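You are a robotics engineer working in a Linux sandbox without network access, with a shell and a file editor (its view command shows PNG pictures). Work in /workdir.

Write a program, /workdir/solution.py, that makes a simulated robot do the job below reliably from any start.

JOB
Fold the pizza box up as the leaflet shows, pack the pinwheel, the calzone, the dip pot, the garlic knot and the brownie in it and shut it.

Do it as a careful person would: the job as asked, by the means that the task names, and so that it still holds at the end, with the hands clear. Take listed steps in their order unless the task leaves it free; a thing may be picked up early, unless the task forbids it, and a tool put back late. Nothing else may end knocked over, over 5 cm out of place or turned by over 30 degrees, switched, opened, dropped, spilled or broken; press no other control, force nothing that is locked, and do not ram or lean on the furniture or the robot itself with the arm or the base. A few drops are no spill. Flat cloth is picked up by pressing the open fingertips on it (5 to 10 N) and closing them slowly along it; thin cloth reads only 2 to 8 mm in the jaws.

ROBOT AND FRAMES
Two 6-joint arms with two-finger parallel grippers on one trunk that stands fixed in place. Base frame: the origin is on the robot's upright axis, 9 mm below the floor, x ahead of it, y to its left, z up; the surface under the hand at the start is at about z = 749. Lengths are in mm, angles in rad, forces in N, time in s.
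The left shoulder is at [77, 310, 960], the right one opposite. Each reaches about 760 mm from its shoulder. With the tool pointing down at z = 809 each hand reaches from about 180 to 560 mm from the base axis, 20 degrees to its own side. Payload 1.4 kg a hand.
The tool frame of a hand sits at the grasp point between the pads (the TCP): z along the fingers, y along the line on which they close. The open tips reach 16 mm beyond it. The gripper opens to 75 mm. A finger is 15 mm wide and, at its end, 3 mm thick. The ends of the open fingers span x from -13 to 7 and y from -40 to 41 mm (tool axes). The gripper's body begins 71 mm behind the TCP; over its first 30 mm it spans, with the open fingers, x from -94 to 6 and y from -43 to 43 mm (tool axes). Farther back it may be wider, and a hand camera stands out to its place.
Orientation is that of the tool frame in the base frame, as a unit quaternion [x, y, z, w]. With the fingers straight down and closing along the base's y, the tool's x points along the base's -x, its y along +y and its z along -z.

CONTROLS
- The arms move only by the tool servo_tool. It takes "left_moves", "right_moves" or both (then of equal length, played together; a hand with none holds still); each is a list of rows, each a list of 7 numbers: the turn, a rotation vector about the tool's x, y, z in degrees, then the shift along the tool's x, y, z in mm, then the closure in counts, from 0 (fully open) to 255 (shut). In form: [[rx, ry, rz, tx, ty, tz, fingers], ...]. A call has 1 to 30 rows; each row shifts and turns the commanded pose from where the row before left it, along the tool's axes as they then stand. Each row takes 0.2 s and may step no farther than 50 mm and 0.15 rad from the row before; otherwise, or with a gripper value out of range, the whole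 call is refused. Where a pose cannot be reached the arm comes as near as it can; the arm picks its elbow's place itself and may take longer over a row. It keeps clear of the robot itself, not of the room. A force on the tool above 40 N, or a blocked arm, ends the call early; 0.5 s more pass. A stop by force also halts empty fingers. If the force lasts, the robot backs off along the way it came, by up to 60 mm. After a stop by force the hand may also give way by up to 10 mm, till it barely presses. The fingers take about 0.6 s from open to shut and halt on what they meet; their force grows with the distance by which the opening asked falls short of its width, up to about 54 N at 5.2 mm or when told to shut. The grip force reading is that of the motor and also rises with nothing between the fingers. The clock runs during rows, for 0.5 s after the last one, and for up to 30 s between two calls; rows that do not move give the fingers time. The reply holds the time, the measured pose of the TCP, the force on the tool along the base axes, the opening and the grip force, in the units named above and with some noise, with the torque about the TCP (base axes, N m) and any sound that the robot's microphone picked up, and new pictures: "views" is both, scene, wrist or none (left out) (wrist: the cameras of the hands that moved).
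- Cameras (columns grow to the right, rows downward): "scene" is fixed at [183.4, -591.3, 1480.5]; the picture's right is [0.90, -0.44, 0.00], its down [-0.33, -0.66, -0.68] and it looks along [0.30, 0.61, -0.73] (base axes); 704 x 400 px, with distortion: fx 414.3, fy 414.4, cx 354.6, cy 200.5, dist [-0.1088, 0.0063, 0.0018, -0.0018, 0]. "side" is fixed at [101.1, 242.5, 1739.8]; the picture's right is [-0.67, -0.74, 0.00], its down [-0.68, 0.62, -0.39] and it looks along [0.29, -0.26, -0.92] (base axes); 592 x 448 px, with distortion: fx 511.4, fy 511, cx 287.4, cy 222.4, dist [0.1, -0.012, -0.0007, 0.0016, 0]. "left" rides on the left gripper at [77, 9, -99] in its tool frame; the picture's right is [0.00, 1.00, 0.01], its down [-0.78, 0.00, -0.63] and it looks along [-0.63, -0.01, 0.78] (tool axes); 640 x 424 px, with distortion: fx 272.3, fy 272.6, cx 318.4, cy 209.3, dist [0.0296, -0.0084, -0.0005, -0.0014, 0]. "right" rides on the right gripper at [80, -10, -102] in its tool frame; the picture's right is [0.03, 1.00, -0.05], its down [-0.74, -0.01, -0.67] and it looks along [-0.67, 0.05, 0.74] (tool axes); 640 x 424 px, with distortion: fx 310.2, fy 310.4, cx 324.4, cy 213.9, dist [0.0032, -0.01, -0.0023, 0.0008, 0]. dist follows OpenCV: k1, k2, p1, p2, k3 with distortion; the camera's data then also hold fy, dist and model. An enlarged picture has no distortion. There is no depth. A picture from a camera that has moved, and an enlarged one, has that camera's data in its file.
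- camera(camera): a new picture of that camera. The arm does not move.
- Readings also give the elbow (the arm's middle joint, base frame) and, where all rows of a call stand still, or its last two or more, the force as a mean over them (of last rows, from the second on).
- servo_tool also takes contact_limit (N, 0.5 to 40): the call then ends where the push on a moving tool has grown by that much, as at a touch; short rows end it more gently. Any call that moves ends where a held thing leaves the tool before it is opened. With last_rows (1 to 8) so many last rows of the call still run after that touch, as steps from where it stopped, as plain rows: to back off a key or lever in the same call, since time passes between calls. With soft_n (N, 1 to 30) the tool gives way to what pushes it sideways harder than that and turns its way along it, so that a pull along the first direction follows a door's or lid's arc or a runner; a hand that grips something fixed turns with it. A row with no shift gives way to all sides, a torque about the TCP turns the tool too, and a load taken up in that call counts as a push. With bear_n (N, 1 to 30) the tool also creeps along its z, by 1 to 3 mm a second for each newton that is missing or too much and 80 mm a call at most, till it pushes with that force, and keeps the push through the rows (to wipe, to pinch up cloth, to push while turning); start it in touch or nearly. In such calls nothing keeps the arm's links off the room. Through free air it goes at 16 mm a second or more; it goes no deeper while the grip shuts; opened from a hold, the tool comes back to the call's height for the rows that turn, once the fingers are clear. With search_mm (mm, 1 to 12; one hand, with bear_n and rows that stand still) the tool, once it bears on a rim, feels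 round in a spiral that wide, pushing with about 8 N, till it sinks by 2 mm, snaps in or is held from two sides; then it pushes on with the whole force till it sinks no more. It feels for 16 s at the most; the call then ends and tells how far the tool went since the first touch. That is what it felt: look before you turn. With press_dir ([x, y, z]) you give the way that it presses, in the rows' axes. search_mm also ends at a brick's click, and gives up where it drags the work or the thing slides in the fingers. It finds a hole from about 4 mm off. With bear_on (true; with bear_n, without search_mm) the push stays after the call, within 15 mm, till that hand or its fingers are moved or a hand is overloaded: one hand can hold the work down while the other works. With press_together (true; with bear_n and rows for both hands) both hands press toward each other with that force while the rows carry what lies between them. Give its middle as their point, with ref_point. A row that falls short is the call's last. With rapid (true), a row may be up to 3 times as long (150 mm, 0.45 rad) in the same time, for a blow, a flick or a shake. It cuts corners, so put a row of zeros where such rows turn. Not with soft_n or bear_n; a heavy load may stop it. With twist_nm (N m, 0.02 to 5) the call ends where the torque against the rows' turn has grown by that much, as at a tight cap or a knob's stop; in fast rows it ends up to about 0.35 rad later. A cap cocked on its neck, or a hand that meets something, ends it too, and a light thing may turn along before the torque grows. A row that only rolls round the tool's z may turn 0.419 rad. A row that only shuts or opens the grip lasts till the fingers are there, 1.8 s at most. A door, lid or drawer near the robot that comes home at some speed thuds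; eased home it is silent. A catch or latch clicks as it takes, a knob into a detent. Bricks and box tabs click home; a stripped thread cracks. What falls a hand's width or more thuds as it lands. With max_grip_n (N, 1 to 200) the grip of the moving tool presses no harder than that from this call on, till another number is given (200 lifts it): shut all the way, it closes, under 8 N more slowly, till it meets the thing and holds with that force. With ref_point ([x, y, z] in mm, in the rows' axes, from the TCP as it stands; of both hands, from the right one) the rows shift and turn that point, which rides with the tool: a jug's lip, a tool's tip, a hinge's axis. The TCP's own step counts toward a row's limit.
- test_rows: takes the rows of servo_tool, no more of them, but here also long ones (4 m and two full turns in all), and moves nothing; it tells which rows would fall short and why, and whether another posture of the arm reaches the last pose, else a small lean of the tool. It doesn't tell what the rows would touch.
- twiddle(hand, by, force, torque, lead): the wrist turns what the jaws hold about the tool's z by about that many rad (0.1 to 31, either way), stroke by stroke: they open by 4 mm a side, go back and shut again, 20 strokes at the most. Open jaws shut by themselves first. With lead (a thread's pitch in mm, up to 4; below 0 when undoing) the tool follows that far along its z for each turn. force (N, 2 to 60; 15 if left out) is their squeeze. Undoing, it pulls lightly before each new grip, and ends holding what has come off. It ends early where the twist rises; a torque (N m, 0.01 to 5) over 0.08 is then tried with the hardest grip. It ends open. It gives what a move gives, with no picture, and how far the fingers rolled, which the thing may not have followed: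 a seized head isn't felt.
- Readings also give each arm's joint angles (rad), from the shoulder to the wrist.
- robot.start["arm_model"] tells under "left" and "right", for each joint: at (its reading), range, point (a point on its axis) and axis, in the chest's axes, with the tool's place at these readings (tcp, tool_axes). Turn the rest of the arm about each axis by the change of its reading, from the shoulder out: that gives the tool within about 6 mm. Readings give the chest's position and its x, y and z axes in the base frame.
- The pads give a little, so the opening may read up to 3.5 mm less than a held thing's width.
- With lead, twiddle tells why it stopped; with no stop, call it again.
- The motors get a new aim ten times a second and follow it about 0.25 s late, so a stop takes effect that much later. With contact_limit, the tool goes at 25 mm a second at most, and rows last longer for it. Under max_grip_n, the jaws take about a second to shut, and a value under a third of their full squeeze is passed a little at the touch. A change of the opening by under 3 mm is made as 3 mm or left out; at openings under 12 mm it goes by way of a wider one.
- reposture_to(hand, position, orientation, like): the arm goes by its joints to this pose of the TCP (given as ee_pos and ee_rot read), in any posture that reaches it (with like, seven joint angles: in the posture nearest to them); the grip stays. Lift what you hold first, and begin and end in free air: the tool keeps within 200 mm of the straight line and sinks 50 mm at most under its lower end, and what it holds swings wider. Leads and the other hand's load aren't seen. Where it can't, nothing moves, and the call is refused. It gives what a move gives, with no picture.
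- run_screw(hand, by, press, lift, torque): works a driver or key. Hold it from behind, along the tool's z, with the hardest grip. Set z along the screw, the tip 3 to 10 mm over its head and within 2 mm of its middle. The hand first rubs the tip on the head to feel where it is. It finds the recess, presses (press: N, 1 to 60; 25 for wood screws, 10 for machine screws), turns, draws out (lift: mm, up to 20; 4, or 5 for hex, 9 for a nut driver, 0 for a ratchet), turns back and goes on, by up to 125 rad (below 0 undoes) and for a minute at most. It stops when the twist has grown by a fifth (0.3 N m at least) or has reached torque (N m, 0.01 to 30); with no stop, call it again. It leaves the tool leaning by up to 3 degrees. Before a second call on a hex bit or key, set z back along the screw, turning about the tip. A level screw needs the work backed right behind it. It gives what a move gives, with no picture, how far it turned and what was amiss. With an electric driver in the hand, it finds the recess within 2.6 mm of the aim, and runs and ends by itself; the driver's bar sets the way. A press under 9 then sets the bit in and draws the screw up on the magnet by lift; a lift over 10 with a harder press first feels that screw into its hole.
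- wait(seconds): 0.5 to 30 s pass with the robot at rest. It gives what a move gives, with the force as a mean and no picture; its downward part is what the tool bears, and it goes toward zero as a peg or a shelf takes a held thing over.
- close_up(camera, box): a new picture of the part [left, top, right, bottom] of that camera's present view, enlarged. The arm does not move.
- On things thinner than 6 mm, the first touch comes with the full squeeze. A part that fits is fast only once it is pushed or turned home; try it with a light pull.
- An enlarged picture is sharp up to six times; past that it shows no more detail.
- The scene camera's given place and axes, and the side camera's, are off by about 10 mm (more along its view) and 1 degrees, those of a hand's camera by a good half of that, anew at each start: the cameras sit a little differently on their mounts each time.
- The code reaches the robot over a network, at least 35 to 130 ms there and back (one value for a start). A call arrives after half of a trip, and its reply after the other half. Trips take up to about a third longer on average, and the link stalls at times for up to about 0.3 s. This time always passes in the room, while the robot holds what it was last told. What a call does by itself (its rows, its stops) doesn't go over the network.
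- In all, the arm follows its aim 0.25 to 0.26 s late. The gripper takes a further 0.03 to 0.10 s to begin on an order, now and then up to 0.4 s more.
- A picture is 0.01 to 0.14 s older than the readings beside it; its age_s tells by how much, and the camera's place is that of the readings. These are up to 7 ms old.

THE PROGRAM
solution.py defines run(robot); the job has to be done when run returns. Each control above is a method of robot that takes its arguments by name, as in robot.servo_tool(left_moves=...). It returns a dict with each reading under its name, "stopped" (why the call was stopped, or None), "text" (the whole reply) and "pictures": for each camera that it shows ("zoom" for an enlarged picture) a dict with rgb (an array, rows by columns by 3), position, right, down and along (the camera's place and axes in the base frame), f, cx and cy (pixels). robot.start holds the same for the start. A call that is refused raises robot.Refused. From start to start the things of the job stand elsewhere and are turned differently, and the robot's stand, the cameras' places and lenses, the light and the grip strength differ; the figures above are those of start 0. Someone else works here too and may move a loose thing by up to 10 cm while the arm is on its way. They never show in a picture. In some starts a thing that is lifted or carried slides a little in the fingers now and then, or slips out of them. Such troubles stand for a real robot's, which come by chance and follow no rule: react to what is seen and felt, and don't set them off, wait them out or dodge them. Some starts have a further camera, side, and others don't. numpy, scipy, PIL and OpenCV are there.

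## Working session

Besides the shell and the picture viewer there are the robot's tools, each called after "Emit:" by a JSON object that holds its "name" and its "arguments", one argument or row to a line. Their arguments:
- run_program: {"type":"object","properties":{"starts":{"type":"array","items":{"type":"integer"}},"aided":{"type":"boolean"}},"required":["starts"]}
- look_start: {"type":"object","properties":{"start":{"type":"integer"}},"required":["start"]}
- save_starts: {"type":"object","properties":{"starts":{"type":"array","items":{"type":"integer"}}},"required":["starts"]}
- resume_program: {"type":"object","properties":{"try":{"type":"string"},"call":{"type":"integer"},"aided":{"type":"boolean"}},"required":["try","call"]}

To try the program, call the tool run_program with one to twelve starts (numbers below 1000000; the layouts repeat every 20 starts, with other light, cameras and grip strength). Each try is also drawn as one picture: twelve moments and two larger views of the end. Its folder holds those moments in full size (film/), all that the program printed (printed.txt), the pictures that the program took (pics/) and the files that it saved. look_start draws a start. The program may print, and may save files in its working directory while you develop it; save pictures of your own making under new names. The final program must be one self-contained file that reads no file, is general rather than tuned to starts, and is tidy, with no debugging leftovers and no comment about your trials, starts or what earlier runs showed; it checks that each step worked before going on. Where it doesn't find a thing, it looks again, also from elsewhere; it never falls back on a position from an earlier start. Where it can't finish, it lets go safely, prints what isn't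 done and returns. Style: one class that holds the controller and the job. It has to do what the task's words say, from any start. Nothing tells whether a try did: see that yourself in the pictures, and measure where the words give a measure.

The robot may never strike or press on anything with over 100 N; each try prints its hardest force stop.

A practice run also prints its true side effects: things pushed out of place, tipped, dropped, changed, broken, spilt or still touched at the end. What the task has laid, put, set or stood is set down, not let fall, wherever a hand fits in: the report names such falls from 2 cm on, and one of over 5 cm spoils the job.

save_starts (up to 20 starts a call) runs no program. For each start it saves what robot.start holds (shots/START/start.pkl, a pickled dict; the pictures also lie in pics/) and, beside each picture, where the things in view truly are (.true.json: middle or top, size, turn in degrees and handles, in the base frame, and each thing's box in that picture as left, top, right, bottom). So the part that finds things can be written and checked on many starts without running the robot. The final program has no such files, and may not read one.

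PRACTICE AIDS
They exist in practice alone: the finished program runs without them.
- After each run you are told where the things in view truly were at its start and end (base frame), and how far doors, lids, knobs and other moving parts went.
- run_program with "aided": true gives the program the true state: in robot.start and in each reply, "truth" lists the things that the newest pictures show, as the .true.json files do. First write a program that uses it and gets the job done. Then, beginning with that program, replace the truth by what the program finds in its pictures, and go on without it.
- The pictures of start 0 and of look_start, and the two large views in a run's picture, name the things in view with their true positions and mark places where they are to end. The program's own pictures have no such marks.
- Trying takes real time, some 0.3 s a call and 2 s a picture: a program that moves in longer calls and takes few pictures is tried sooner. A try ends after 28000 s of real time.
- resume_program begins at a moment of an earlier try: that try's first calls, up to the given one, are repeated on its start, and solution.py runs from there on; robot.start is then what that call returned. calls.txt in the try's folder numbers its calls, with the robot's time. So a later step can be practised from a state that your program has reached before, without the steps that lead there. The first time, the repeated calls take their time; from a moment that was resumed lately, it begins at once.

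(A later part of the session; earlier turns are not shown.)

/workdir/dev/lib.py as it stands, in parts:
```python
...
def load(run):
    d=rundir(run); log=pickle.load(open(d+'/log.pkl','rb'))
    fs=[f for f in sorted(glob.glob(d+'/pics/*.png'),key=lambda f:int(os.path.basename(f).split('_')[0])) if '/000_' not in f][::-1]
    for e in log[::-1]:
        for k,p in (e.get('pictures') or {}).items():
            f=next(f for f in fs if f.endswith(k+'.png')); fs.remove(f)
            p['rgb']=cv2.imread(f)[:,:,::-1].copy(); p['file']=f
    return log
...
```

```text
truly, at the start (base frame, mm): pizza box middle [386.0, -83.0, 740.0], turned 7.0 degrees; pinwheel middle [600.0, 184.0, 751.0], turned -176.0 degrees; pizza box inside top [386.0, -82.0, 741.0], turned 7.0 degrees; calzone middle [612.0, 118.0, 755.0], turned 172.0 degrees; dip pot middle [587.0, -102.0, 753.0], turned -140.0 degrees; garlic knot middle [599.0, -34.0, 755.0], turned -100.0 degrees; brownie middle [594.0, 47.0, 754.0], turned 64.0 degrees; pizza box lid middle [355.0, 164.0, 740.0], turned to 0.0 degrees (shut 90.0, open 0.0); pizza box right lid wing middle [466.0, 181.0, 740.0], turned to 0.0 degrees (shut 90.0, open 0.0); pizza box lid flap middle [340.0, 280.0, 740.0], turned to 0.0 degrees (shut 90.0, open 0.0); pizza box left lid wing middle [243.0, 153.0, 740.0], turned to 0.0 degrees (shut 90.0, open 0.0); pizza box back wall middle [370.0, 43.0, 740.0], turned to -0.0 degrees (shut 90.0, open 0.0); pizza box right back ear middle [491.0, 58.0, 740.0], turned to 0.0 degrees (shut 90.0, open 0.0); pizza box left side middle [265.0, -99.0, 740.0], turned to 0.0 degrees (shut 90.0, open 0.0); pizza box left back ear middle [249.0, 27.0, 740.0], turned to 0.0 degrees (shut 90.0,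 open 0.0); pizza box left front ear middle [281.0, -225.0, 740.0], turned to -0.0 degrees (shut 90.0, open 0.0)
truly, at the end (base frame, mm): pizza box middle [357.0, -143.0, 740.0], turned 7.0 degrees; pinwheel middle [406.0, -84.0, 750.0], turned -78.0 degrees; pizza box inside top [357.0, -141.0, 741.0], turned 7.0 degrees; calzone middle [318.0, -195.0, 754.0], turned 162.0 degrees; dip pot middle [414.0, -183.0, 752.0], turned 126.0 degrees; garlic knot middle [289.0, -88.0, 754.0], turned -10.0 degrees; brownie middle [363.0, -137.0, 753.0], turned -22.0 degrees; pizza box left front ear middle [303.0, -249.0, 765.0], turned to 89.6 degrees (shut 90.0, open 0.0); dinner fork middle [393.0, -661.0, 711.0], turned 0.0 degrees; pizza box wall top middle [370.0, -240.0, 791.0], turned to 82.1 degrees (shut 90.0, open 0.0); pizza box front wall middle [371.0, -244.0, 765.0], turned to 89.5 degrees (shut 90.0, open 0.0); pizza box inner wall middle [370.0, -237.0, 766.0], turned to 97.1 degrees (shut 90.0, open 0.0); dinner fork middle [393.0, -715.0, 711.0], turned -1.0 degrees; pizza box lid flap middle [369.0, -232.0, 765.0], turned to 86.2 degrees (shut 90.0, open 0.0); dinner fork middle [392.0, -769.0, 711.0], turned 0.0 degrees; pizza box right front ear middle [437.0, -232.0, 765.0], turned to 89.6 degrees (shut 90.0, open 0.0)
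truly, parts that move: pizza box lid turns from 90 (shut) to 0 (open) degrees: 0 at the start, -2.2 to 93.6 on the way, 93.6 at the end; pizza box right lid wing turns from 90 (shut) to 0 (open) degrees: 0 at the start, 0 to 154.1 on the way, 89.5 at the end; pizza box lid flap turns from 90 (shut) to 0 (open) degrees: 0 at the start, -21.5 to 127.2 on the way, 86.2 at the end; pizza box left lid wing turns from 90 (shut) to 0 (open) degrees: 0 at the start, -0.4 to 154.8 on the way, 89.8 at the end; pizza box back wall turns from 90 (shut) to 0 (open) degrees: -0 at the start, -1.3 to 90.4 on the way, 87.6 at the end; pizza box right back ear turns from 90 (shut) to 0 (open) degrees: 0 at the start, -27.9 to 159.8 on the way, 89.5 at the end; pizza box left side turns from 90 (shut) to 0 (open) degrees: 0 at the start, 0 to 145.3 on the way, 89.7 at the end; pizza box left back ear turns from 90 (shut) to 0 (open) degrees: 0 at the start, -25.3 to 155.1 on the way, 89.5 at the end
The box is folded, packed and shut.

start 48: the program ran to its end; ended at 1848 s after 1657 calls; force stops 0; side effects: none; picture: runs/075_start48/film.png
truly, at the start (base frame, mm): pizza box middle [290.0, -203.0, 733.0], turned -6.0 degrees; pinwheel middle [522.0, -76.0, 745.0], turned 143.0 degrees; pizza box inside top [290.0, -202.0, 735.0], turned -6.0 degrees; calzone middle [550.0, 113.0, 748.0], turned -36.0 degrees; dip pot middle [543.0, 41.0, 746.0], turned 141.0 degrees; garlic knot middle [513.0, -22.0, 747.0], turned -26.0 degrees; brownie middle [537.0, 228.0, 747.0], turned -3.0 degrees; pizza box right side middle [411.0, -216.0, 733.0], turned to 0.0 degrees (shut 90.0, open 0.0); pizza box right front ear middle [398.0, -343.0, 733.0], turned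 to -0.0 degrees (shut 90.0, open 0.0); pizza box right back ear middle [424.0, -90.0, 733.0], turned to 0.0 degrees (shut 90.0, open 0.0); pizza box front wall middle [276.0, -330.0, 733.0], turned to -0.0 degrees (shut 90.0, open 0.0); pizza box back wall middle [303.0, -77.0, 733.0], turned to -0.0 degrees (shut 90.0, open 0.0); pizza box wall top middle [273.0, -359.0, 733.0], turned to -0.0 degrees (shut 90.0, open 0.0); pizza box inner wall middle [270.0, -387.0, 733.0], turned to 0.0 degrees (shut 90.0, open 0.0); pizza box left side middle [168.0, -190.0, 733.0], turned to 0.0 degrees (shut 90.0, open 0.0); pizza box left front ear middle [155.0, -317.0, 733.0], turned to -0.0 degrees (shut 90.0, open 0.0)
truly, at the end (base frame, mm): pizza box middle [345.0, -166.0, 733.0], turned -3.0 degrees; pinwheel middle [399.0, -212.0, 744.0], turned 61.0 degrees; pizza box inside top [345.0, -164.0, 735.0], turned -3.0 degrees; calzone middle [392.0, -109.0, 747.0], turned -48.0 degrees; dip pot middle [296.0, -103.0, 745.0], turned 166.0 degrees; garlic knot middle [294.0, -215.0, 746.0], turned 87.0 degrees; brownie middle [349.0, -144.0, 746.0], turned 147.0 degrees; pizza box wall top middle [341.0, -264.0, 785.0], turned to 82.2 degrees (shut 90.0, open 0.0); pizza box left front ear middle [274.0, -261.0, 759.0], turned to 89.6 degrees (shut 90.0, open 0.0); pizza box front wall middle [341.0, -267.0, 759.0], turned to 89.5 degrees (shut 90.0, open 0.0); pizza box inner wall middle [341.0, -260.0, 760.0], turned to 96.9 degrees (shut 90.0, open 0.0); pizza box lid flap middle [341.0, -256.0, 757.0], turned to 85.7 degrees (shut 90.0, open 0.0); pizza box right front ear middle [408.0, -267.0, 759.0], turned to 89.6 degrees (shut 90.0, open 0.0); pizza box left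 side middle [249.0, -161.0, 759.0], turned to 90.4 degrees (shut 90.0, open 0.0); pizza box left lid wing middle [253.0, -157.0, 761.0], turned to 89.3 degrees (shut 90.0, open 0.0); pizza box lid middle [346.0, -158.0, 781.0], turned to 94.1 degrees (shut 90.0, open 0.0)
truly, parts that move: pizza box right side turns from 90 (shut) to 0 (open) degrees: 0 at the start, 0 to 146.8 on the way, 89.8 at the end; pizza box right front ear turns from 90 (shut) to 0 (open) degrees: -0 at the start, -24.9 to 155.9 on the way, 89.6 at the end; pizza box right back ear turns from 90 (shut) to 0 (open) degrees: 0 at the start, -25.2 to 153.5 on the way, 89.5 at the end; pizza box front wall turns from 90 (shut) to 0 (open) degrees: -0 at the start, -0.3 to 90.6 on the way, 89.5 at the end; pizza box back wall turns from 90 (shut) to 0 (open) degrees: -0 at the start, -1.5 to 90.4 on the way, 87.6 at the end; pizza box wall top turns from 90 (shut) to 0 (open) degrees: -0 at the start, -0.1 to 98.4 on the way, 82.2 at the end; pizza box inner wall turns from 90 (shut) to 0 (open) degrees: 0 at the start, 0 to 109.5 on the way, 96.9 at the end; pizza box left side turns from 90 (shut) to 0 (open) degrees: 0 at the start, 0 to 157 on the way, 90.4 at the end
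The box is folded, packed and shut.

start 49: the program ran to its end; ended at 2092 s after 1894 calls; force stops 2, the hardest at 40 N; side effects: none; picture: runs/075_start49/film.png
truly, at the start (base frame, mm): pizza box middle [328.0, -105.0, 750.0], turned -16.0 degrees; pinwheel middle [569.0, 94.0, 762.0], turned -86.0 degrees; pizza box inside top [328.0, -103.0, 751.0], turned -16.0 degrees; calzone middle [565.0, 13.0, 764.0], turned 128.0 degrees; dip pot middle [566.0, -71.0, 763.0], turned 17.0 degrees; garlic knot middle [534.0, -223.0, 765.0], turned 0.0 degrees; brownie middle [553.0, -143.0, 763.0], turned 127.0 degrees; pizza box left lid wing middle [289.0, 169.0, 750.0], turned to 0.0 degrees (shut 90.0, open 0.0); pizza box left back ear middle [245.0, 51.0, 750.0], turned to 0.0 degrees (shut 90.0, open 0.0); pizza box lid middle [396.0, 135.0, 750.0], turned to 0.0 degrees (shut 90.0, open 0.0); pizza box back wall middle [363.0, 18.0, 750.0], turned to -0.0 degrees (shut 90.0, open 0.0); pizza box right front ear middle [410.0, -261.0, 750.0], turned to -0.0 degrees (shut 90.0, open 0.0); pizza box wall top middle [285.0, -255.0, 750.0], turned to -0.0 degrees (shut 90.0, open 0.0); pizza box front wall middle [293.0, -227.0, 750.0], turned to -0.0 degrees (shut 90.0, open 0.0); pizza box inner wall middle [277.0, -282.0, 750.0], turned to 0.0 degrees (shut 90.0, open 0.0); pizza box lid flap middle [428.0, 248.0, 750.0], turned to 0.0 degrees (shut 90.0, open 0.0)
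truly, at the end (base frame, mm): pizza box middle [337.0, -146.0, 750.0], turned 1.0 degrees; pinwheel middle [390.0, -91.0, 761.0], turned 21.0 degrees; pizza box inside top [337.0, -145.0, 751.0], turned 1.0 degrees; calzone middle [286.0, -98.0, 763.0], turned 62.0 degrees; dip pot middle [391.0, -185.0, 762.0], turned -22.0 degrees; garlic knot middle [278.0, -203.0, 764.0], turned 151.0 degrees; brownie middle [341.0, -133.0, 762.0], turned 76.0 degrees; pizza box wall top middle [338.0, -245.0, 801.0], turned to 83.6 degrees (shut 90.0, open 0.0); pizza box left front ear middle [271.0, -246.0, 776.0], turned to 89.6 degrees (shut 90.0, open 0.0); pizza box front wall middle [338.0, -248.0, 775.0], turned to 89.5 degrees (shut 90.0, open 0.0); pizza box inner wall middle [338.0, -241.0, 776.0], turned to 95.6 degrees (shut 90.0, open 0.0); pizza box lid flap middle [338.0, -237.0, 773.0], turned to 85.5 degrees (shut 90.0, open 0.0); pizza box right front ear middle [405.0, -244.0, 775.0], turned to 89.6 degrees (shut 90.0, open 0.0); pizza box left side middle [240.0, -148.0, 775.0], turned to 89.6 degrees (shut 90.0, open 0.0); pizza box left lid wing middle [245.0, -143.0, 777.0], turned to 89.2 degrees (shut 90.0, open 0.0); pizza box lid middle [337.0, -139.0, 797.0], turned to 94.3 degrees (shut 90.0, open 0.0)
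truly, parts that move: pizza box left lid wing turns from 90 (shut) to 0 (open) degrees: 0 at the start, 0 to 154 on the way, 89.2 at the end; pizza box left back ear turns from 90 (shut) to 0 (open) degrees: 0 at the start, -22.2 to 152.6 on the way, 89.6 at the end; pizza box lid turns from 90 (shut) to 0 (open) degrees: 0 at the start, -2.5 to 94.3 on the way, 94.3 at the end; pizza box back wall turns from 90 (shut) to 0 (open) degrees: -0 at the start, -1.7 to 90.4 on the way, 87.7 at the end; pizza box right front ear turns from 90 (shut) to 0 (open) degrees: -0 at the start, -27.7 to 159.9 on the way, 89.6 at the end; pizza box wall top turns from 90 (shut) to 0 (open) degrees: -0 at the start, -0.1 to 98.3 on the way, 83.6 at the end; pizza box front wall turns from 90 (shut) to 0 (open) degrees: -0 at the start, -0 to 90.6 on the way, 89.5 at the end; pizza box inner wall turns from 90 (shut) to 0 (open) degrees: 0 at the start, 0 to 110.3 on the way, 95.6 at the end
The box is folded, packed and shut.

start 54: the program ran to its end; ended at 1905 s after 1717 calls; force stops 0; side effects: none; picture: runs/075_start54/film.png
truly, at the start (base frame, mm): pizza box middle [294.0, -97.0, 735.0], turned 11.0 degrees; pinwheel middle [560.0, 109.0, 748.0], turned 129.0 degrees; pizza box inside top [294.0, -96.0, 737.0], turned 11.0 degrees; calzone middle [557.0, 18.0, 750.0], turned -113.0 degrees; dip pot middle [568.0, -55.0, 748.0], turned 19.0 degrees; garlic knot middle [525.0, -136.0, 751.0], turned 51.0 degrees; brownie middle [540.0, -224.0, 750.0], turned 77.0 degrees; pizza box front wall middle [318.0, -222.0, 735.0], turned to -0.0 degrees (shut 90.0, open 0.0); pizza box wall top middle [323.0, -251.0, 735.0], turned to -0.0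 degrees (shut 90.0, open 0.0); pizza box inner wall middle [329.0, -279.0, 735.0], turned to 0.0 degrees (shut 90.0, open 0.0); pizza box right front ear middle [438.0, -200.0, 735.0], turned to -0.0 degrees (shut 90.0, open 0.0); pizza box left front ear middle [198.0, -245.0, 735.0], turned to -0.0 degrees (shut 90.0, open 0.0); pizza box right side middle [414.0, -74.0, 735.0], turned to 0.0 degrees (shut 90.0, open 0.0); pizza box lid flap middle [225.0, 263.0, 735.0], turned to 0.0 degrees (shut 90.0, open 0.0); pizza box left side middle [174.0, -120.0, 735.0], turned to 0.0 degrees (shut 90.0, open 0.0); pizza box back wall middle [270.0, 28.0, 735.0], turned to -0.0 degrees (shut 90.0, open 0.0)
truly, at the end (base frame, mm): pizza box middle [346.0, -152.0, 735.0], turned -2.0 degrees; pinwheel middle [298.0, -94.0, 747.0], turned 159.0 degrees; pizza box inside top [346.0, -151.0, 737.0], turned -2.0 degrees; calzone middle [395.0, -200.0, 749.0], turned -119.0 degrees; dip pot middle [396.0, -98.0, 747.0], turned 67.0 degrees; garlic knot middle [286.0, -204.0, 750.0], turned -178.0 degrees; brownie middle [334.0, -156.0, 749.0], turned 149.0 degrees; pizza box wall top middle [343.0, -251.0, 787.0], turned to 80.9 degrees (shut 90.0, open 0.0); pizza box left front ear middle [276.0, -249.0, 761.0], turned to 89.6 degrees (shut 90.0, open 0.0); pizza box front wall middle [343.0, -254.0, 761.0], turned to 89.5 degrees (shut 90.0, open 0.0); pizza box inner wall middle [343.0, -247.0, 762.0], turned to 98.2 degrees (shut 90.0, open 0.0); pizza box lid flap middle [343.0, -243.0, 761.0], turned to 86.1 degrees (shut 90.0, open 0.0); pizza box right front ear middle [410.0, -253.0, 761.0], turned to 89.6 degrees (shut 90.0, open 0.0); island left top drawer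 middle [370.0, -848.0, 756.0], slid to 0.0 (shut 0.0, open 472.0); pizza box left side middle [250.0, -150.0, 761.0], turned to 90.3 degrees (shut 90.0, open 0.0); pizza box left lid wing middle [254.0, -146.0, 764.0], turned to 89.5 degrees (shut 90.0, open 0.0)
truly, parts that move: pizza box front wall turns from 90 (shut) to 0 (open) degrees: -0 at the start, -0 to 90.5 on the way, 89.5 at the end; pizza box wall top turns from 90 (shut) to 0 (open) degrees: -0 at the start, -0 to 98.4 on the way, 80.9 at the end; pizza box inner wall turns from 90 (shut) to 0 (open) degrees: 0 at the start, 0 to 109.8 on the way, 98.2 at the end; pizza box right front ear turns from 90 (shut) to 0 (open) degrees: -0 at the start, -36.3 to 158.8 on the way, 89.6 at the end; pizza box left front ear turns from 90 (shut) to 0 (open) degrees: -0 at the start, -28 to 155.7 on the way, 89.6 at the end; pizza box right side turns from 90 (shut) to 0 (open) degrees: 0 at the start, 0 to 148.7 on the way, 89.9 at the end; pizza box lid flap turns from 90 (shut) to 0 (open) degrees: 0 at the start, -19.1 to 121.9 on the way, 86.1 at the end; pizza box left side turns from 90 (shut) to 0 (open) degrees: 0 at the start, 0 to 146.8 on the way, 90.3 at the end
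The box is folded, packed and shut.

start 55: the program ran to its end; ended at 1925 s after 1767 calls; force stops 0; side effects: none; picture: runs/075_start55/film.png
truly, at the start (base frame, mm): pizza box middle [303.0, -4.0, 740.0], turned -21.0 degrees; pinwheel middle [545.0, -19.0, 752.0], turned 53.0 degrees; pizza box inside top [304.0, -2.0, 742.0], turned -21.0 degrees; calzone middle [557.0, 51.0, 755.0], turned -141.0 degrees; dip pot middle [584.0, 169.0, 754.0], turned 148.0 degrees; garlic knot middle [546.0, -86.0, 755.0], turned 139.0 degrees; brownie middle [505.0, -160.0, 753.0], turned -36.0 degrees; pizza box back wall middle [350.0, 115.0, 740.0], turned to -0.0 degrees (shut 90.0, open 0.0); pizza box wall top middle [246.0, -149.0, 740.0], turned to -0.0 degrees (shut 90.0, open 0.0); pizza box left back ear middle [236.0, 159.0, 740.0], turned to 0.0 degrees (shut 90.0, open 0.0); pizza box inner wall middle [236.0, -175.0, 740.0], turned to 0.0 degrees (shut 90.0, open 0.0); pizza box front wall middle [257.0, -122.0, 740.0], turned to -0.0 degrees (shut 90.0, open 0.0); pizza box right front ear middle [370.0, -167.0, 740.0], turned to -0.0 degrees (shut 90.0, open 0.0); pizza box lid middle [394.0, 228.0, 740.0], turned to 0.0 degrees (shut 90.0, open 0.0); pizza box left side middle [190.0, 41.0, 740.0], turned to 0.0 degrees (shut 90.0, open 0.0); pizza box left lid wing middle [291.0, 273.0, 740.0], turned to 0.0 degrees (shut 90.0, open 0.0)
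truly, at the end (base frame, mm): pizza box middle [343.0, -165.0, 740.0], turned -1.0 degrees; pinwheel middle [288.0, -99.0, 751.0], turned -37.0 degrees; pizza box inside top [343.0, -163.0, 742.0], turned -1.0 degrees; calzone middle [395.0, -208.0, 754.0], turned -122.0 degrees; dip pot middle [388.0, -106.0, 753.0], turned 136.0 degrees; garlic knot middle [294.0, -219.0, 754.0], turned -86.0 degrees; pizza box wall top middle [341.0, -263.0, 792.0], turned to 79.6 degrees (shut 90.0, open 0.0); pizza box left front ear middle [274.0, -262.0, 765.0], turned to 89.6 degrees (shut 90.0, open 0.0); pizza box front wall middle [341.0, -266.0, 766.0], turned to 89.5 degrees (shut 90.0, open 0.0); pizza box inner wall middle [341.0, -259.0, 767.0], turned to 99.5 degrees (shut 90.0, open 0.0); pizza box lid flap middle [341.0, -256.0, 765.0], turned to 88.0 degrees (shut 90.0, open 0.0); pizza box right front ear middle [408.0, -264.0, 766.0], turned to 89.6 degrees (shut 90.0, open 0.0); island left top drawer middle [295.0, -825.0, 760.0], slid to 0.0 (shut 0.0, open 472.0); pizza box left side middle [247.0, -163.0, 766.0], turned to 90.9 degrees (shut 90.0, open 0.0); pizza box left lid wing middle [251.0, -160.0, 768.0], turned to 89.6 degrees (shut 90.0, open 0.0); pizza box lid middle [343.0, -159.0, 789.0], turned to 92.2 degrees (shut 90.0, open 0.0)
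truly, parts that move: pizza box back wall turns from 90 (shut) to 0 (open) degrees: -0 at the start, -1.5 to 90.4 on the way, 89.4 at the end; pizza box wall top turns from 90 (shut) to 0 (open) degrees: -0 at the start, -0 to 97.7 on the way, 79.6 at the end; pizza box left back ear turns from 90 (shut) to 0 (open) degrees: 0 at the start, -25.5 to 157.7 on the way, 89.6 at the end; pizza box inner wall turns from 90 (shut) to 0 (open) degrees: 0 at the start, 0 to 111.1 on the way, 99.5 at the end; pizza box front wall turns from 90 (shut) to 0 (open) degrees: -0 at the start, -0 to 90.6 on the way, 89.5 at the end; pizza box right front ear turns from 90 (shut) to 0 (open) degrees: -0 at the start, -27.9 to 156.6 on the way, 89.6 at the end; pizza box lid turns from 90 (shut) to 0 (open) degrees: 0 at the start, -18.4 to 92.2 on the way, 92.2 at the end; pizza box left side turns from 90 (shut) to 0 (open) degrees: 0 at the start, 0 to 145.5 on the way, 90.9 at the end
The box is folded, packed and shut.

start 56: the program ran to its end; ended at 1704 s after 1490 calls; force stops 0; side effects: none; picture: runs/075_start56/film.png
truly, at the start (base frame, mm): pizza box middle [371.0, -33.0, 734.0], turned 22.0 degrees; pinwheel middle [579.0, -18.0, 746.0], turned -40.0 degrees; pizza box inside top [370.0, -31.0, 736.0], turned 22.0 degrees; calzone middle [598.0, -105.0, 748.0], turned 167.0 degrees; dip pot middle [597.0, -187.0, 748.0], turned 141.0 degrees; garlic knot middle [563.0, 47.0, 749.0], turned 42.0 degrees; brownie middle [553.0, 109.0, 748.0], turned 108.0 degrees; pizza box left front ear middle [305.0, -196.0, 734.0], turned to -0.0 degrees (shut 90.0, open 0.0); pizza box front wall middle [418.0, -151.0, 734.0], turned to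 -0.0 degrees (shut 90.0, open 0.0); pizza box wall top middle [429.0, -178.0, 734.0], turned to -0.0 degrees (shut 90.0, open 0.0); pizza box inner wall middle [440.0, -204.0, 734.0], turned to 0.0 degrees (shut 90.0, open 0.0); pizza box left side middle [258.0, -78.0, 734.0], turned to 0.0 degrees (shut 90.0, open 0.0); pizza box right front ear middle [532.0, -106.0, 734.0], turned to -0.0 degrees (shut 90.0, open 0.0); pizza box back wall middle [324.0, 86.0, 734.0], turned to -0.0 degrees (shut 90.0, open 0.0); pizza box lid middle [278.0, 199.0, 734.0], turned to 0.0 degrees (shut 90.0, open 0.0); pizza box right lid wing middle [381.0, 244.0, 734.0], turned to 0.0 degrees (shut 90.0, open 0.0)
truly, at the end (base frame, mm): pizza box middle [379.0, -134.0, 734.0], turned 1.0 degrees; pinwheel middle [434.0, -185.0, 746.0], turned -142.0 degrees; pizza box inside top [379.0, -132.0, 736.0], turned 1.0 degrees; calzone middle [329.0, -184.0, 747.0], turned 150.0 degrees; dip pot middle [329.0, -89.0, 747.0], turned 133.0 degrees; garlic knot middle [439.0, -79.0, 748.0], turned 141.0 degrees; brownie middle [391.0, -119.0, 747.0], turned 166.0 degrees; pizza box left front ear middle [313.0, -233.0, 760.0], turned to 89.6 degrees (shut 90.0, open 0.0)
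truly, parts that move: pizza box left front ear turns from 90 (shut) to 0 (open) degrees: -0 at the start, -68.8 to 155.3 on the way, 89.6 at the end; pizza box front wall turns from 90 (shut) to 0 (open) degrees: -0 at the start, -0 to 90.6 on the way, 89.5 at the end; pizza box wall top turns from 90 (shut) to 0 (open) degrees: -0 at the start, -0.1 to 98.3 on the way, 81 at the end; pizza box inner wall turns from 90 (shut) to 0 (open) degrees: 0 at the start, 0 to 110.1 on the way, 98.1 at the end; pizza box left side turns from 90 (shut) to 0 (open) degrees: 0 at the start, 0 to 157.7 on the way, 89.8 at the end; pizza box right front ear turns from 90 (shut) to 0 (open) degrees: -0 at the start, -52 to 156.5 on the way, 89.6 at the end; pizza box back wall turns from 90 (shut) to 0 (open) degrees: -0 at the start, -1.3 to 90.4 on the way, 87.6 at the end; pizza box lid turns from 90 (shut) to 0 (open) degrees: 0 at the start, -1.8 to 93.3 on the way, 93.3 at the end
The box is folded, packed and shut.

start 58: the program ran to its end; ended at 1766 s after 1514 calls; force stops 0; side effects: none; picture: runs/075_start58/film.png
truly, at the start (base frame, mm): pizza box middle [383.0, -59.0, 747.0], turned 12.0 degrees; pinwheel middle [586.0, -40.0, 760.0], turned 178.0 degrees; pizza box inside top [382.0, -58.0, 749.0], turned 12.0 degrees; calzone middle [582.0, 59.0, 760.0], turned -97.0 degrees; dip pot middle [580.0, 137.0, 760.0], turned -97.0 degrees; garlic knot middle [595.0, -198.0, 762.0], turned -100.0 degrees; brownie middle [593.0, -118.0, 760.0], turned 112.0 degrees; pizza box lid middle [332.0, 185.0, 747.0], turned to 0.0 degrees (shut 90.0, open 0.0); pizza box back wall middle [357.0, 65.0, 747.0], turned to -0.0 degrees (shut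 90.0, open 0.0); pizza box left lid wing middle [222.0, 166.0, 747.0], turned to 0.0 degrees (shut 90.0, open 0.0); pizza box left back ear middle [238.0, 40.0, 747.0], turned to 0.0 degrees (shut 90.0, open 0.0); pizza box left front ear middle [289.0, -209.0, 747.0], turned to -0.0 degrees (shut 90.0, open 0.0); pizza box left side middle [263.0, -84.0, 747.0], turned to 0.0 degrees (shut 90.0, open 0.0); pizza box right lid wing middle [442.0, 211.0, 747.0], turned to 0.0 degrees (shut 90.0, open 0.0); pizza box right back ear middle [477.0, 89.0, 747.0], turned to 0.0 degrees (shut 90.0, open 0.0); pizza box lid flap middle [309.0, 300.0, 747.0], turned to 0.0 degrees (shut 90.0, open 0.0)
truly, at the end (base frame, mm): pizza box middle [384.0, -134.0, 747.0], turned 3.0 degrees; pinwheel middle [433.0, -178.0, 759.0], turned 141.0 degrees; pizza box inside top [384.0, -133.0, 749.0], turned 3.0 degrees; calzone middle [337.0, -177.0, 760.0], turned -111.0 degrees; dip pot middle [328.0, -85.0, 759.0], turned -56.0 degrees; garlic knot middle [437.0, -80.0, 761.0], turned -69.0 degrees; brownie middle [387.0, -123.0, 759.0], turned 78.0 degrees; pizza box left front ear middle [321.0, -236.0, 773.0], turned to 89.6 degrees (shut 90.0, open 0.0)
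truly, parts that move: pizza box lid turns from 90 (shut) to 0 (open) degrees: 0 at the start, -2.4 to 92 on the way, 92 at the end; pizza box back wall turns from 90 (shut) to 0 (open) degrees: -0 at the start, -1 to 90.5 on the way, 89.6 at the end; pizza box left lid wing turns from 90 (shut) to 0 (open) degrees: 0 at the start, 0 to 154.9 on the way, 90.2 at the end; pizza box left back ear turns from 90 (shut) to 0 (open) degrees: 0 at the start, -23.4 to 151.5 on the way, 89.6 at the end; pizza box left front ear turns from 90 (shut) to 0 (open) degrees: -0 at the start, -23.5 to 160.8 on the way, 89.6 at the end; pizza box left side turns from 90 (shut) to 0 (open) degrees: 0 at the start, 0 to 144.7 on the way, 89.4 at the end; pizza box right lid wing turns from 90 (shut) to 0 (open) degrees: 0 at the start, 0 to 154.3 on the way, 89.6 at the end; pizza box right back ear turns from 90 (shut) to 0 (open) degrees: 0 at the start, -27.9 to 160.7 on the way, 89.6 at the end
The box is folded, packed and shut.

start 72: the program ran to its end; ended at 2091 s after 1969 calls; force stops 1, the hardest at 40 N; side effects: none; picture: runs/075_start72/film.png
truly, at the start (base frame, mm): pizza box middle [275.0, -63.0, 745.0], turned -4.0 degrees; pinwheel middle [514.0, -85.0, 756.0], turned -29.0 degrees; pizza box inside top [276.0, -61.0, 746.0], turned -4.0 degrees; calzone middle [533.0, -18.0, 758.0], turned 150.0 degrees; dip pot middle [464.0, -151.0, 757.0], turned -106.0 degrees; garlic knot middle [445.0, -217.0, 758.0], turned 126.0 degrees; brownie middle [545.0, 72.0, 757.0], turned -62.0 degrees; pizza box back wall middle [285.0, 64.0, 745.0], turned to -0.0 degrees (shut 90.0, open 0.0); pizza box lid middle [295.0, 186.0, 745.0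], turned to 0.0 degrees (shut 90.0, open 0.0); pizza box right back ear middle [407.0, 54.0, 745.0], turned to 0.0 degrees (shut 90.0, open 0.0); pizza box right lid wing middle [407.0, 181.0, 745.0], turned to 0.0 degrees (shut 90.0, open 0.0); pizza box left back ear middle [164.0, 73.0, 745.0], turned to 0.0 degrees (shut 90.0, open 0.0); pizza box left lid wing middle [183.0, 198.0, 745.0], turned to 0.0 degrees (shut 90.0, open 0.0); pizza box front wall middle [266.0, -189.0, 745.0], turned to -0.0 degrees (shut 90.0, open 0.0); pizza box wall top middle [263.0, -218.0, 745.0], turned to -0.0 degrees (shut 90.0, open 0.0); pizza box inner wall middle [261.0, -247.0, 745.0], turned to 0.0 degrees (shut 90.0, open 0.0)
truly, at the end (base frame, mm): pizza box middle [294.0, -95.0, 745.0], turned 5.0 degrees; pinwheel middle [240.0, -150.0, 756.0], turned 108.0 degrees; pizza box inside top [294.0, -93.0, 746.0], turned 5.0 degrees; calzone middle [350.0, -128.0, 757.0], turned -128.0 degrees; dip pot middle [230.0, -44.0, 756.0], turned -54.0 degrees; brownie middle [286.0, -99.0, 756.0], turned 20.0 degrees; pizza box wall top middle [303.0, -193.0, 796.0], turned to 79.1 degrees (shut 90.0, open 0.0); pizza box front wall middle [303.0, -196.0, 770.0], turned to 89.6 degrees (shut 90.0, open 0.0); pizza box inner wall middle [303.0, -189.0, 772.0], turned to 99.9 degrees (shut 90.0, open 0.0); pizza box lid flap middle [302.0, -186.0, 770.0], turned to 88.1 degrees (shut 90.0, open 0.0); pizza box right front ear middle [370.0, -187.0, 771.0], turned to 89.6 degrees (shut 90.0, open 0.0)
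truly, parts that move: pizza box back wall turns from 90 (shut) to 0 (open) degrees: -0 at the start, -1.6 to 90.5 on the way, 89.3 at the end; pizza box lid turns from 90 (shut) to 0 (open) degrees: 0 at the start, -2.5 to 92.1 on the way, 92.1 at the end; pizza box right back ear turns from 90 (shut) to 0 (open) degrees: 0 at the start, -29.8 to 167.1 on the way, 89.6 at the end; pizza box right lid wing turns from 90 (shut) to 0 (open) degrees: 0 at the start, 0 to 154.3 on the way, 89.6 at the end; pizza box left back ear turns from 90 (shut) to 0 (open) degrees: 0 at the start, -20.2 to 166 on the way, 90.7 at the end; pizza box left lid wing turns from 90 (shut) to 0 (open) degrees: 0 at the start, -0.7 to 154.1 on the way, 89.5 at the end; pizza box front wall turns from 90 (shut) to 0 (open) degrees: -0 at the start, -0.1 to 90.6 on the way, 89.6 at the end; pizza box wall top turns from 90 (shut) to 0 (open) degrees: -0 at the start, -0.1 to 98 on the way, 79.1 at the end
The box is folded, packed and shut.

start 73: the program ran to its end; ended at 1913 s after 1637 calls; force stops 0; side effects: none; picture: runs/075_start73/film.png
truly, at the start (base frame, mm): pizza box middle [389.0, 25.0, 745.0], turned 9.0 degrees; pinwheel middle [646.0, -26.0, 757.0], turned -138.0 degrees; pizza box inside top [389.0, 26.0, 746.0], turned 9.0 degrees; calzone middle [580.0, 199.0, 758.0], turned 164.0 degrees; dip pot middle [587.0, 103.0, 758.0], turned -101.0 degrees; garlic knot middle [634.0, 52.0, 759.0], turned -48.0 degrees; brownie middle [560.0, 283.0, 757.0], turned 170.0 degrees; pizza box left front ear middle [289.0, -121.0, 745.0], turned to -0.0 degrees (shut 90.0, open 0.0); pizza box front wall middle [409.0, -101.0, 745.0], turned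 to -0.0 degrees (shut 90.0, open 0.0); pizza box wall top middle [414.0, -130.0, 745.0], turned to -0.0 degrees (shut 90.0, open 0.0); pizza box left side middle [269.0, 5.0, 745.0], turned to 0.0 degrees (shut 90.0, open 0.0); pizza box inner wall middle [418.0, -158.0, 745.0], turned to 0.0 degrees (shut 90.0, open 0.0); pizza box lid flap middle [331.0, 387.0, 745.0], turned to 0.0 degrees (shut 90.0, open 0.0); pizza box right front ear middle [530.0, -82.0, 745.0], turned to -0.0 degrees (shut 90.0, open 0.0); pizza box right side middle [510.0, 44.0, 745.0], turned to 0.0 degrees (shut 90.0, open 0.0); pizza box left back ear middle [249.0, 131.0, 745.0], turned to 0.0 degrees (shut 90.0, open 0.0)
truly, at the end (base frame, mm): pizza box middle [373.0, -97.0, 745.0], turned 9.0 degrees; pinwheel middle [433.0, -136.0, 756.0], turned 175.0 degrees; pizza box inside top [373.0, -96.0, 746.0], turned 9.0 degrees; calzone middle [315.0, -49.0, 757.0], turned 40.0 degrees; dip pot middle [416.0, -35.0, 757.0], turned 10.0 degrees; garlic knot middle [320.0, -158.0, 758.0], turned -139.0 degrees; brownie middle [370.0, -92.0, 756.0], turned 115.0 degrees; pizza box left front ear middle [322.0, -205.0, 770.0], turned to 89.6 degrees (shut 90.0, open 0.0); pizza box wall top middle [389.0, -195.0, 796.0], turned to 82.4 degrees (shut 90.0, open 0.0); pizza box front wall middle [389.0, -198.0, 770.0], turned to 89.5 degrees (shut 90.0, open 0.0); pizza box inner wall middle [388.0, -191.0, 771.0], turned to 96.7 degrees (shut 90.0, open 0.0); pizza box lid flap middle [387.0, -187.0, 773.0], turned to 86.9 degrees (shut 90.0, open 0.0)
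truly, parts that move: pizza box left front ear turns from 90 (shut) to 0 (open) degrees: -0 at the start, -27 to 155.4 on the way, 89.6 at the end; pizza box front wall turns from 90 (shut) to 0 (open) degrees: -0 at the start, -0 to 90.6 on the way, 89.5 at the end; pizza box wall top turns from 90 (shut) to 0 (open) degrees: -0 at the start, -0.1 to 98.4 on the way, 82.4 at the end; pizza box left side turns from 90 (shut) to 0 (open) degrees: 0 at the start, 0 to 145.9 on the way, 90.4 at the end; pizza box inner wall turns from 90 (shut) to 0 (open) degrees: 0 at the start, 0 to 110.1 on the way, 96.7 at the end; pizza box lid flap turns from 90 (shut) to 0 (open) degrees: 0 at the start, -15.9 to 127.8 on the way, 86.9 at the end; pizza box right front ear turns from 90 (shut) to 0 (open) degrees: -0 at the start, -29.3 to 150 on the way, 89.6 at the end; pizza box right side turns from 90 (shut) to 0 (open) degrees: 0 at the start, 0 to 147.3 on the way, 90.1 at the end
The box is folded, packed and shut.
```

```bash
cd /workdir; for d in runs/075*; do echo "== $d $(grep real $d/notes.txt)"; grep "TROUBLE\|STEP\|!!" $d/notes.txt | cut -c1-100; done; grep -h "gripped" runs/075_*/notes.txt | awk '{print $4,$5,$6}' | paste - - - - - ; cat > /tmp/a.py <<'E'
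import glob,pickle,re,numpy as np
for d in sorted(glob.glob('/workdir/runs/075*')):
    log=pickle.load(open(d+'/log.pkl','rb')); T={}
    for e in log:
        for t in e.get('truth') or []: T[t['name']]={**t,'n':e['n']}
    b=T['pizza box']; a=np.radians(b['yaw']); R=np.array([[np.cos(a),-np.sin(a),0],[np.sin(a),np.cos(a),0],[0,0,1]])
    print(d[-2:],[(e['n'],h[7:40]) for e in log for h in re.findall('heard:.*',e['text'])],[(k[10:],np.int32((np.array(T[k]['centre'])-b['centre'])@R).tolist()) for k in T if 'wing' in k and T[k]['n']>log[-1]['n']-12],[T[k].get('tilt') for k in ('pinwheel','calzone','dip pot','garlic knot','brownie')])
E
python3 /tmp/a.py
```

```text
== runs/075_start40 [1473 1644s] real 2540.4 cpu 204.3
[710 763s] !! ['heard: click, click']
[1317 1473s] !! stopped in row 6 (right hand): the held thing left the tool; the commanded pose is n
[1319 1477s] TROUBLE the brownie has slipped from the fingers
== runs/075_start45 [1641 1835s] real 2792.3 cpu 229.0
[733 752s] !! ['heard: click, click']
[1614 1799s] !! stopped in row 5 (right hand): the held thing left the tool; the commanded pose is n
== runs/075_start47 [1470 1586s] real 2507.4 cpu 206.8
[672 668s] !! ['heard: click, click']
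== runs/075_start48 [1657 1848s] real 2930.2 cpu 280.3
[196 224s] !! ["right hand out of reach, approached as far as the arm can: row 4 (row 4: the arm wou
[202 225s] TROUBLE the arm would meet the robot's body
[284 332s] !! ["right hand out of reach, approached as far as the arm can: row 9 (row 9: the arm wou
[313 357s] TROUBLE the arm would meet the robot's body
[852 891s] !! ['heard: click, click']
== runs/075_start49 [1894 2092s] real 3306.1 cpu 241.4
[294 387s] !! stopped in row 6 (right hand): the force on the tool passed its limit at 40 N (the rea
[294 388s] TROUBLE stopped in row 6 (right hand): the force on the tool passed its limit at 40 N (th
[328 425s] !! stopped in row 8 (left hand): the force on the tool passed its limit at 40 N (the read
[328 428s] TROUBLE stopped in row 8 (left hand): the force on the tool passed its limit at 40 N (the
== runs/075_start51 [1496 1692s] real 2677.3 cpu 218.8
[700 716s] !! ['heard: click, click']
== runs/075_start54 [1717 1905s] real 2973.1 cpu 229.6
[784 809s] !! ['heard: click, click']
== runs/075_start55 [1767 1925s] real 3068.4 cpu 256.6
[838 857s] !! ['heard: click, click']
[1740 1890s] !! stopped in row 5 (right hand): the held thing left the tool; the commanded pose is n
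== runs/075_start56 [1490 1704s] real 2667.5 cpu 225.1
[128 190s] !! stopped in row 5 (left hand): the held thing left the tool; the commanded pose is now 
[678 735s] !! ['heard: click, click']
== runs/075_start58 [1514 1766s] real 2716.5 cpu 222.2
[702 791s] !! ['heard: click, click']
== runs/075_start72 [1969 2090s] real 3186.4 cpu 273.7
[310 388s] !! stopped in row 3 (left hand): the held thing left the tool; the commanded pose is now 
[334 416s] !! stopped in row 12 (right hand): the force on the tool passed its limit at 40 N (the re
[334 420s] TROUBLE stopped in row 12 (right hand): the force on the tool passed its limit at 40 N (t
[1108 1106s] !! ['heard: click, click']
== runs/075_start73 [1637 1913s] real 2898.4 cpu 236.2
[127 192s] !! ['right hand out of reach, approached as far as the arm can: row 8 (row 8: the arm wou
[133 194s] TROUBLE the arm would meet the other arm
[181 257s] !! stopped in row 4 (left hand): the held thing left the tool; the commanded pose is now 
[805 892s] !! ['heard: click, click']
[979 1116s] !! ["left hand out of reach, approached as far as the arm can: row 1 (row 1: the arm can
49.3 49.5 2.80	39.5 45.8 3.20	54.2 55.1 2.70	36.0 40.7 7.40	38.8 41.2 1.90
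35.0 41.2 5.20	45.6 47.9 4.80	38.8 43.2 4.70	46.8 48.9 5.90	36.8 42.0 4.00
37.6 42.5 3.00	49.5 51.0 2.60	40.2 45.8 4.20	46.8 50.4 5.40	36.7 40.7 6.60
38.6 43.8 2.30	43.9 47.9 6.10	37.6 43.2 4.20	50.0 52.0 1.50	36.7 40.7 6.50
42.8 46.5 1.80	50.7 52.5 4.10	38.8 44.5 4.80	46.6 50.4 5.70	40.5 42.0 3.50
36.7 41.2 2.20	45.6 47.9 5.20	36.7 45.8 6.60	50.7 53.6 6.40	41.3 45.8 6.60
38.2 43.8 3.60	50.4 51.0 2.30	35.0 43.2 6.50	51.2 53.6 7.00	42.0 44.5 2.80
38.1 43.8 4.40	48.8 51.0 5.40	38.5 44.5 4.60	51.5 55.1 7.40	40.5 42.0 6.10
38.0 45.2 4.30	51.2 52.5 4.20	41.6 44.5 2.40	51.2 55.1 8.40	37.7 42.0 3.80
39.5 43.8 2.50	48.3 49.5 4.90	38.7 44.5 2.60	50.4 52.0 4.90	38.1 42.0 3.40
35.1 41.2 4.40	45.1 49.5 7.00	38.9 44.5 4.60	47.0 48.9 5.70	41.7 44.5 3.60
39.8 43.8 2.50	45.2 47.9 2.60	36.7 41.9 4.40	53.4 55.1 3.70	37.1 40.7 5.20
38.1 43.8 2.60				
40 [(710, 'click, click')] [('left lid wing', [-92, 3, 29])] [0, 0, 0, 0, 0]
45 [(733, 'click, click')] [('left lid wing', [-92, 3, 29])] [0, 0, 0, 0, 0]
47 [(672, 'click, click')] [('left lid wing', [-91, 4, 28])] [0, 0, 0, 0, 0]
48 [(852, 'click, click')] [('left lid wing', [-92, 4, 28])] [0, 0, 0, 0, 0]
49 [] [('left lid wing', [-91, 4, 27])] [0, 0, 0, 0, 0]
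51 [(700, 'click, click')] [('left lid wing', [-92, 4, 29]), ('right lid wing', [92, 3, 29])] [0, 0, 0, 0, 0]
54 [(784, 'click, click')] [('left lid wing', [-92, 2, 29])] [0, 0, 0, 0, 0]
55 [(838, 'click, click')] [('left lid wing', [-92, 3, 28])] [0, 0, 0, 0, 0]
56 [(678, 'click, click')] [('left lid wing', [-91, 4, 30])] [0, 0, 0, 0, 0]
58 [(702, 'click, click')] [('left lid wing', [-92, 1, 28])] [0, 0, 0, 0, 0]
72 [(1108, 'click, click')] [('left lid wing', [-92, 3, 28])] [0, 0, 0, 0, 0]
73 [(805, 'click, click')] [('left lid wing', [-91, 3, 30])] [0, 0, 0, 0, 0]
```

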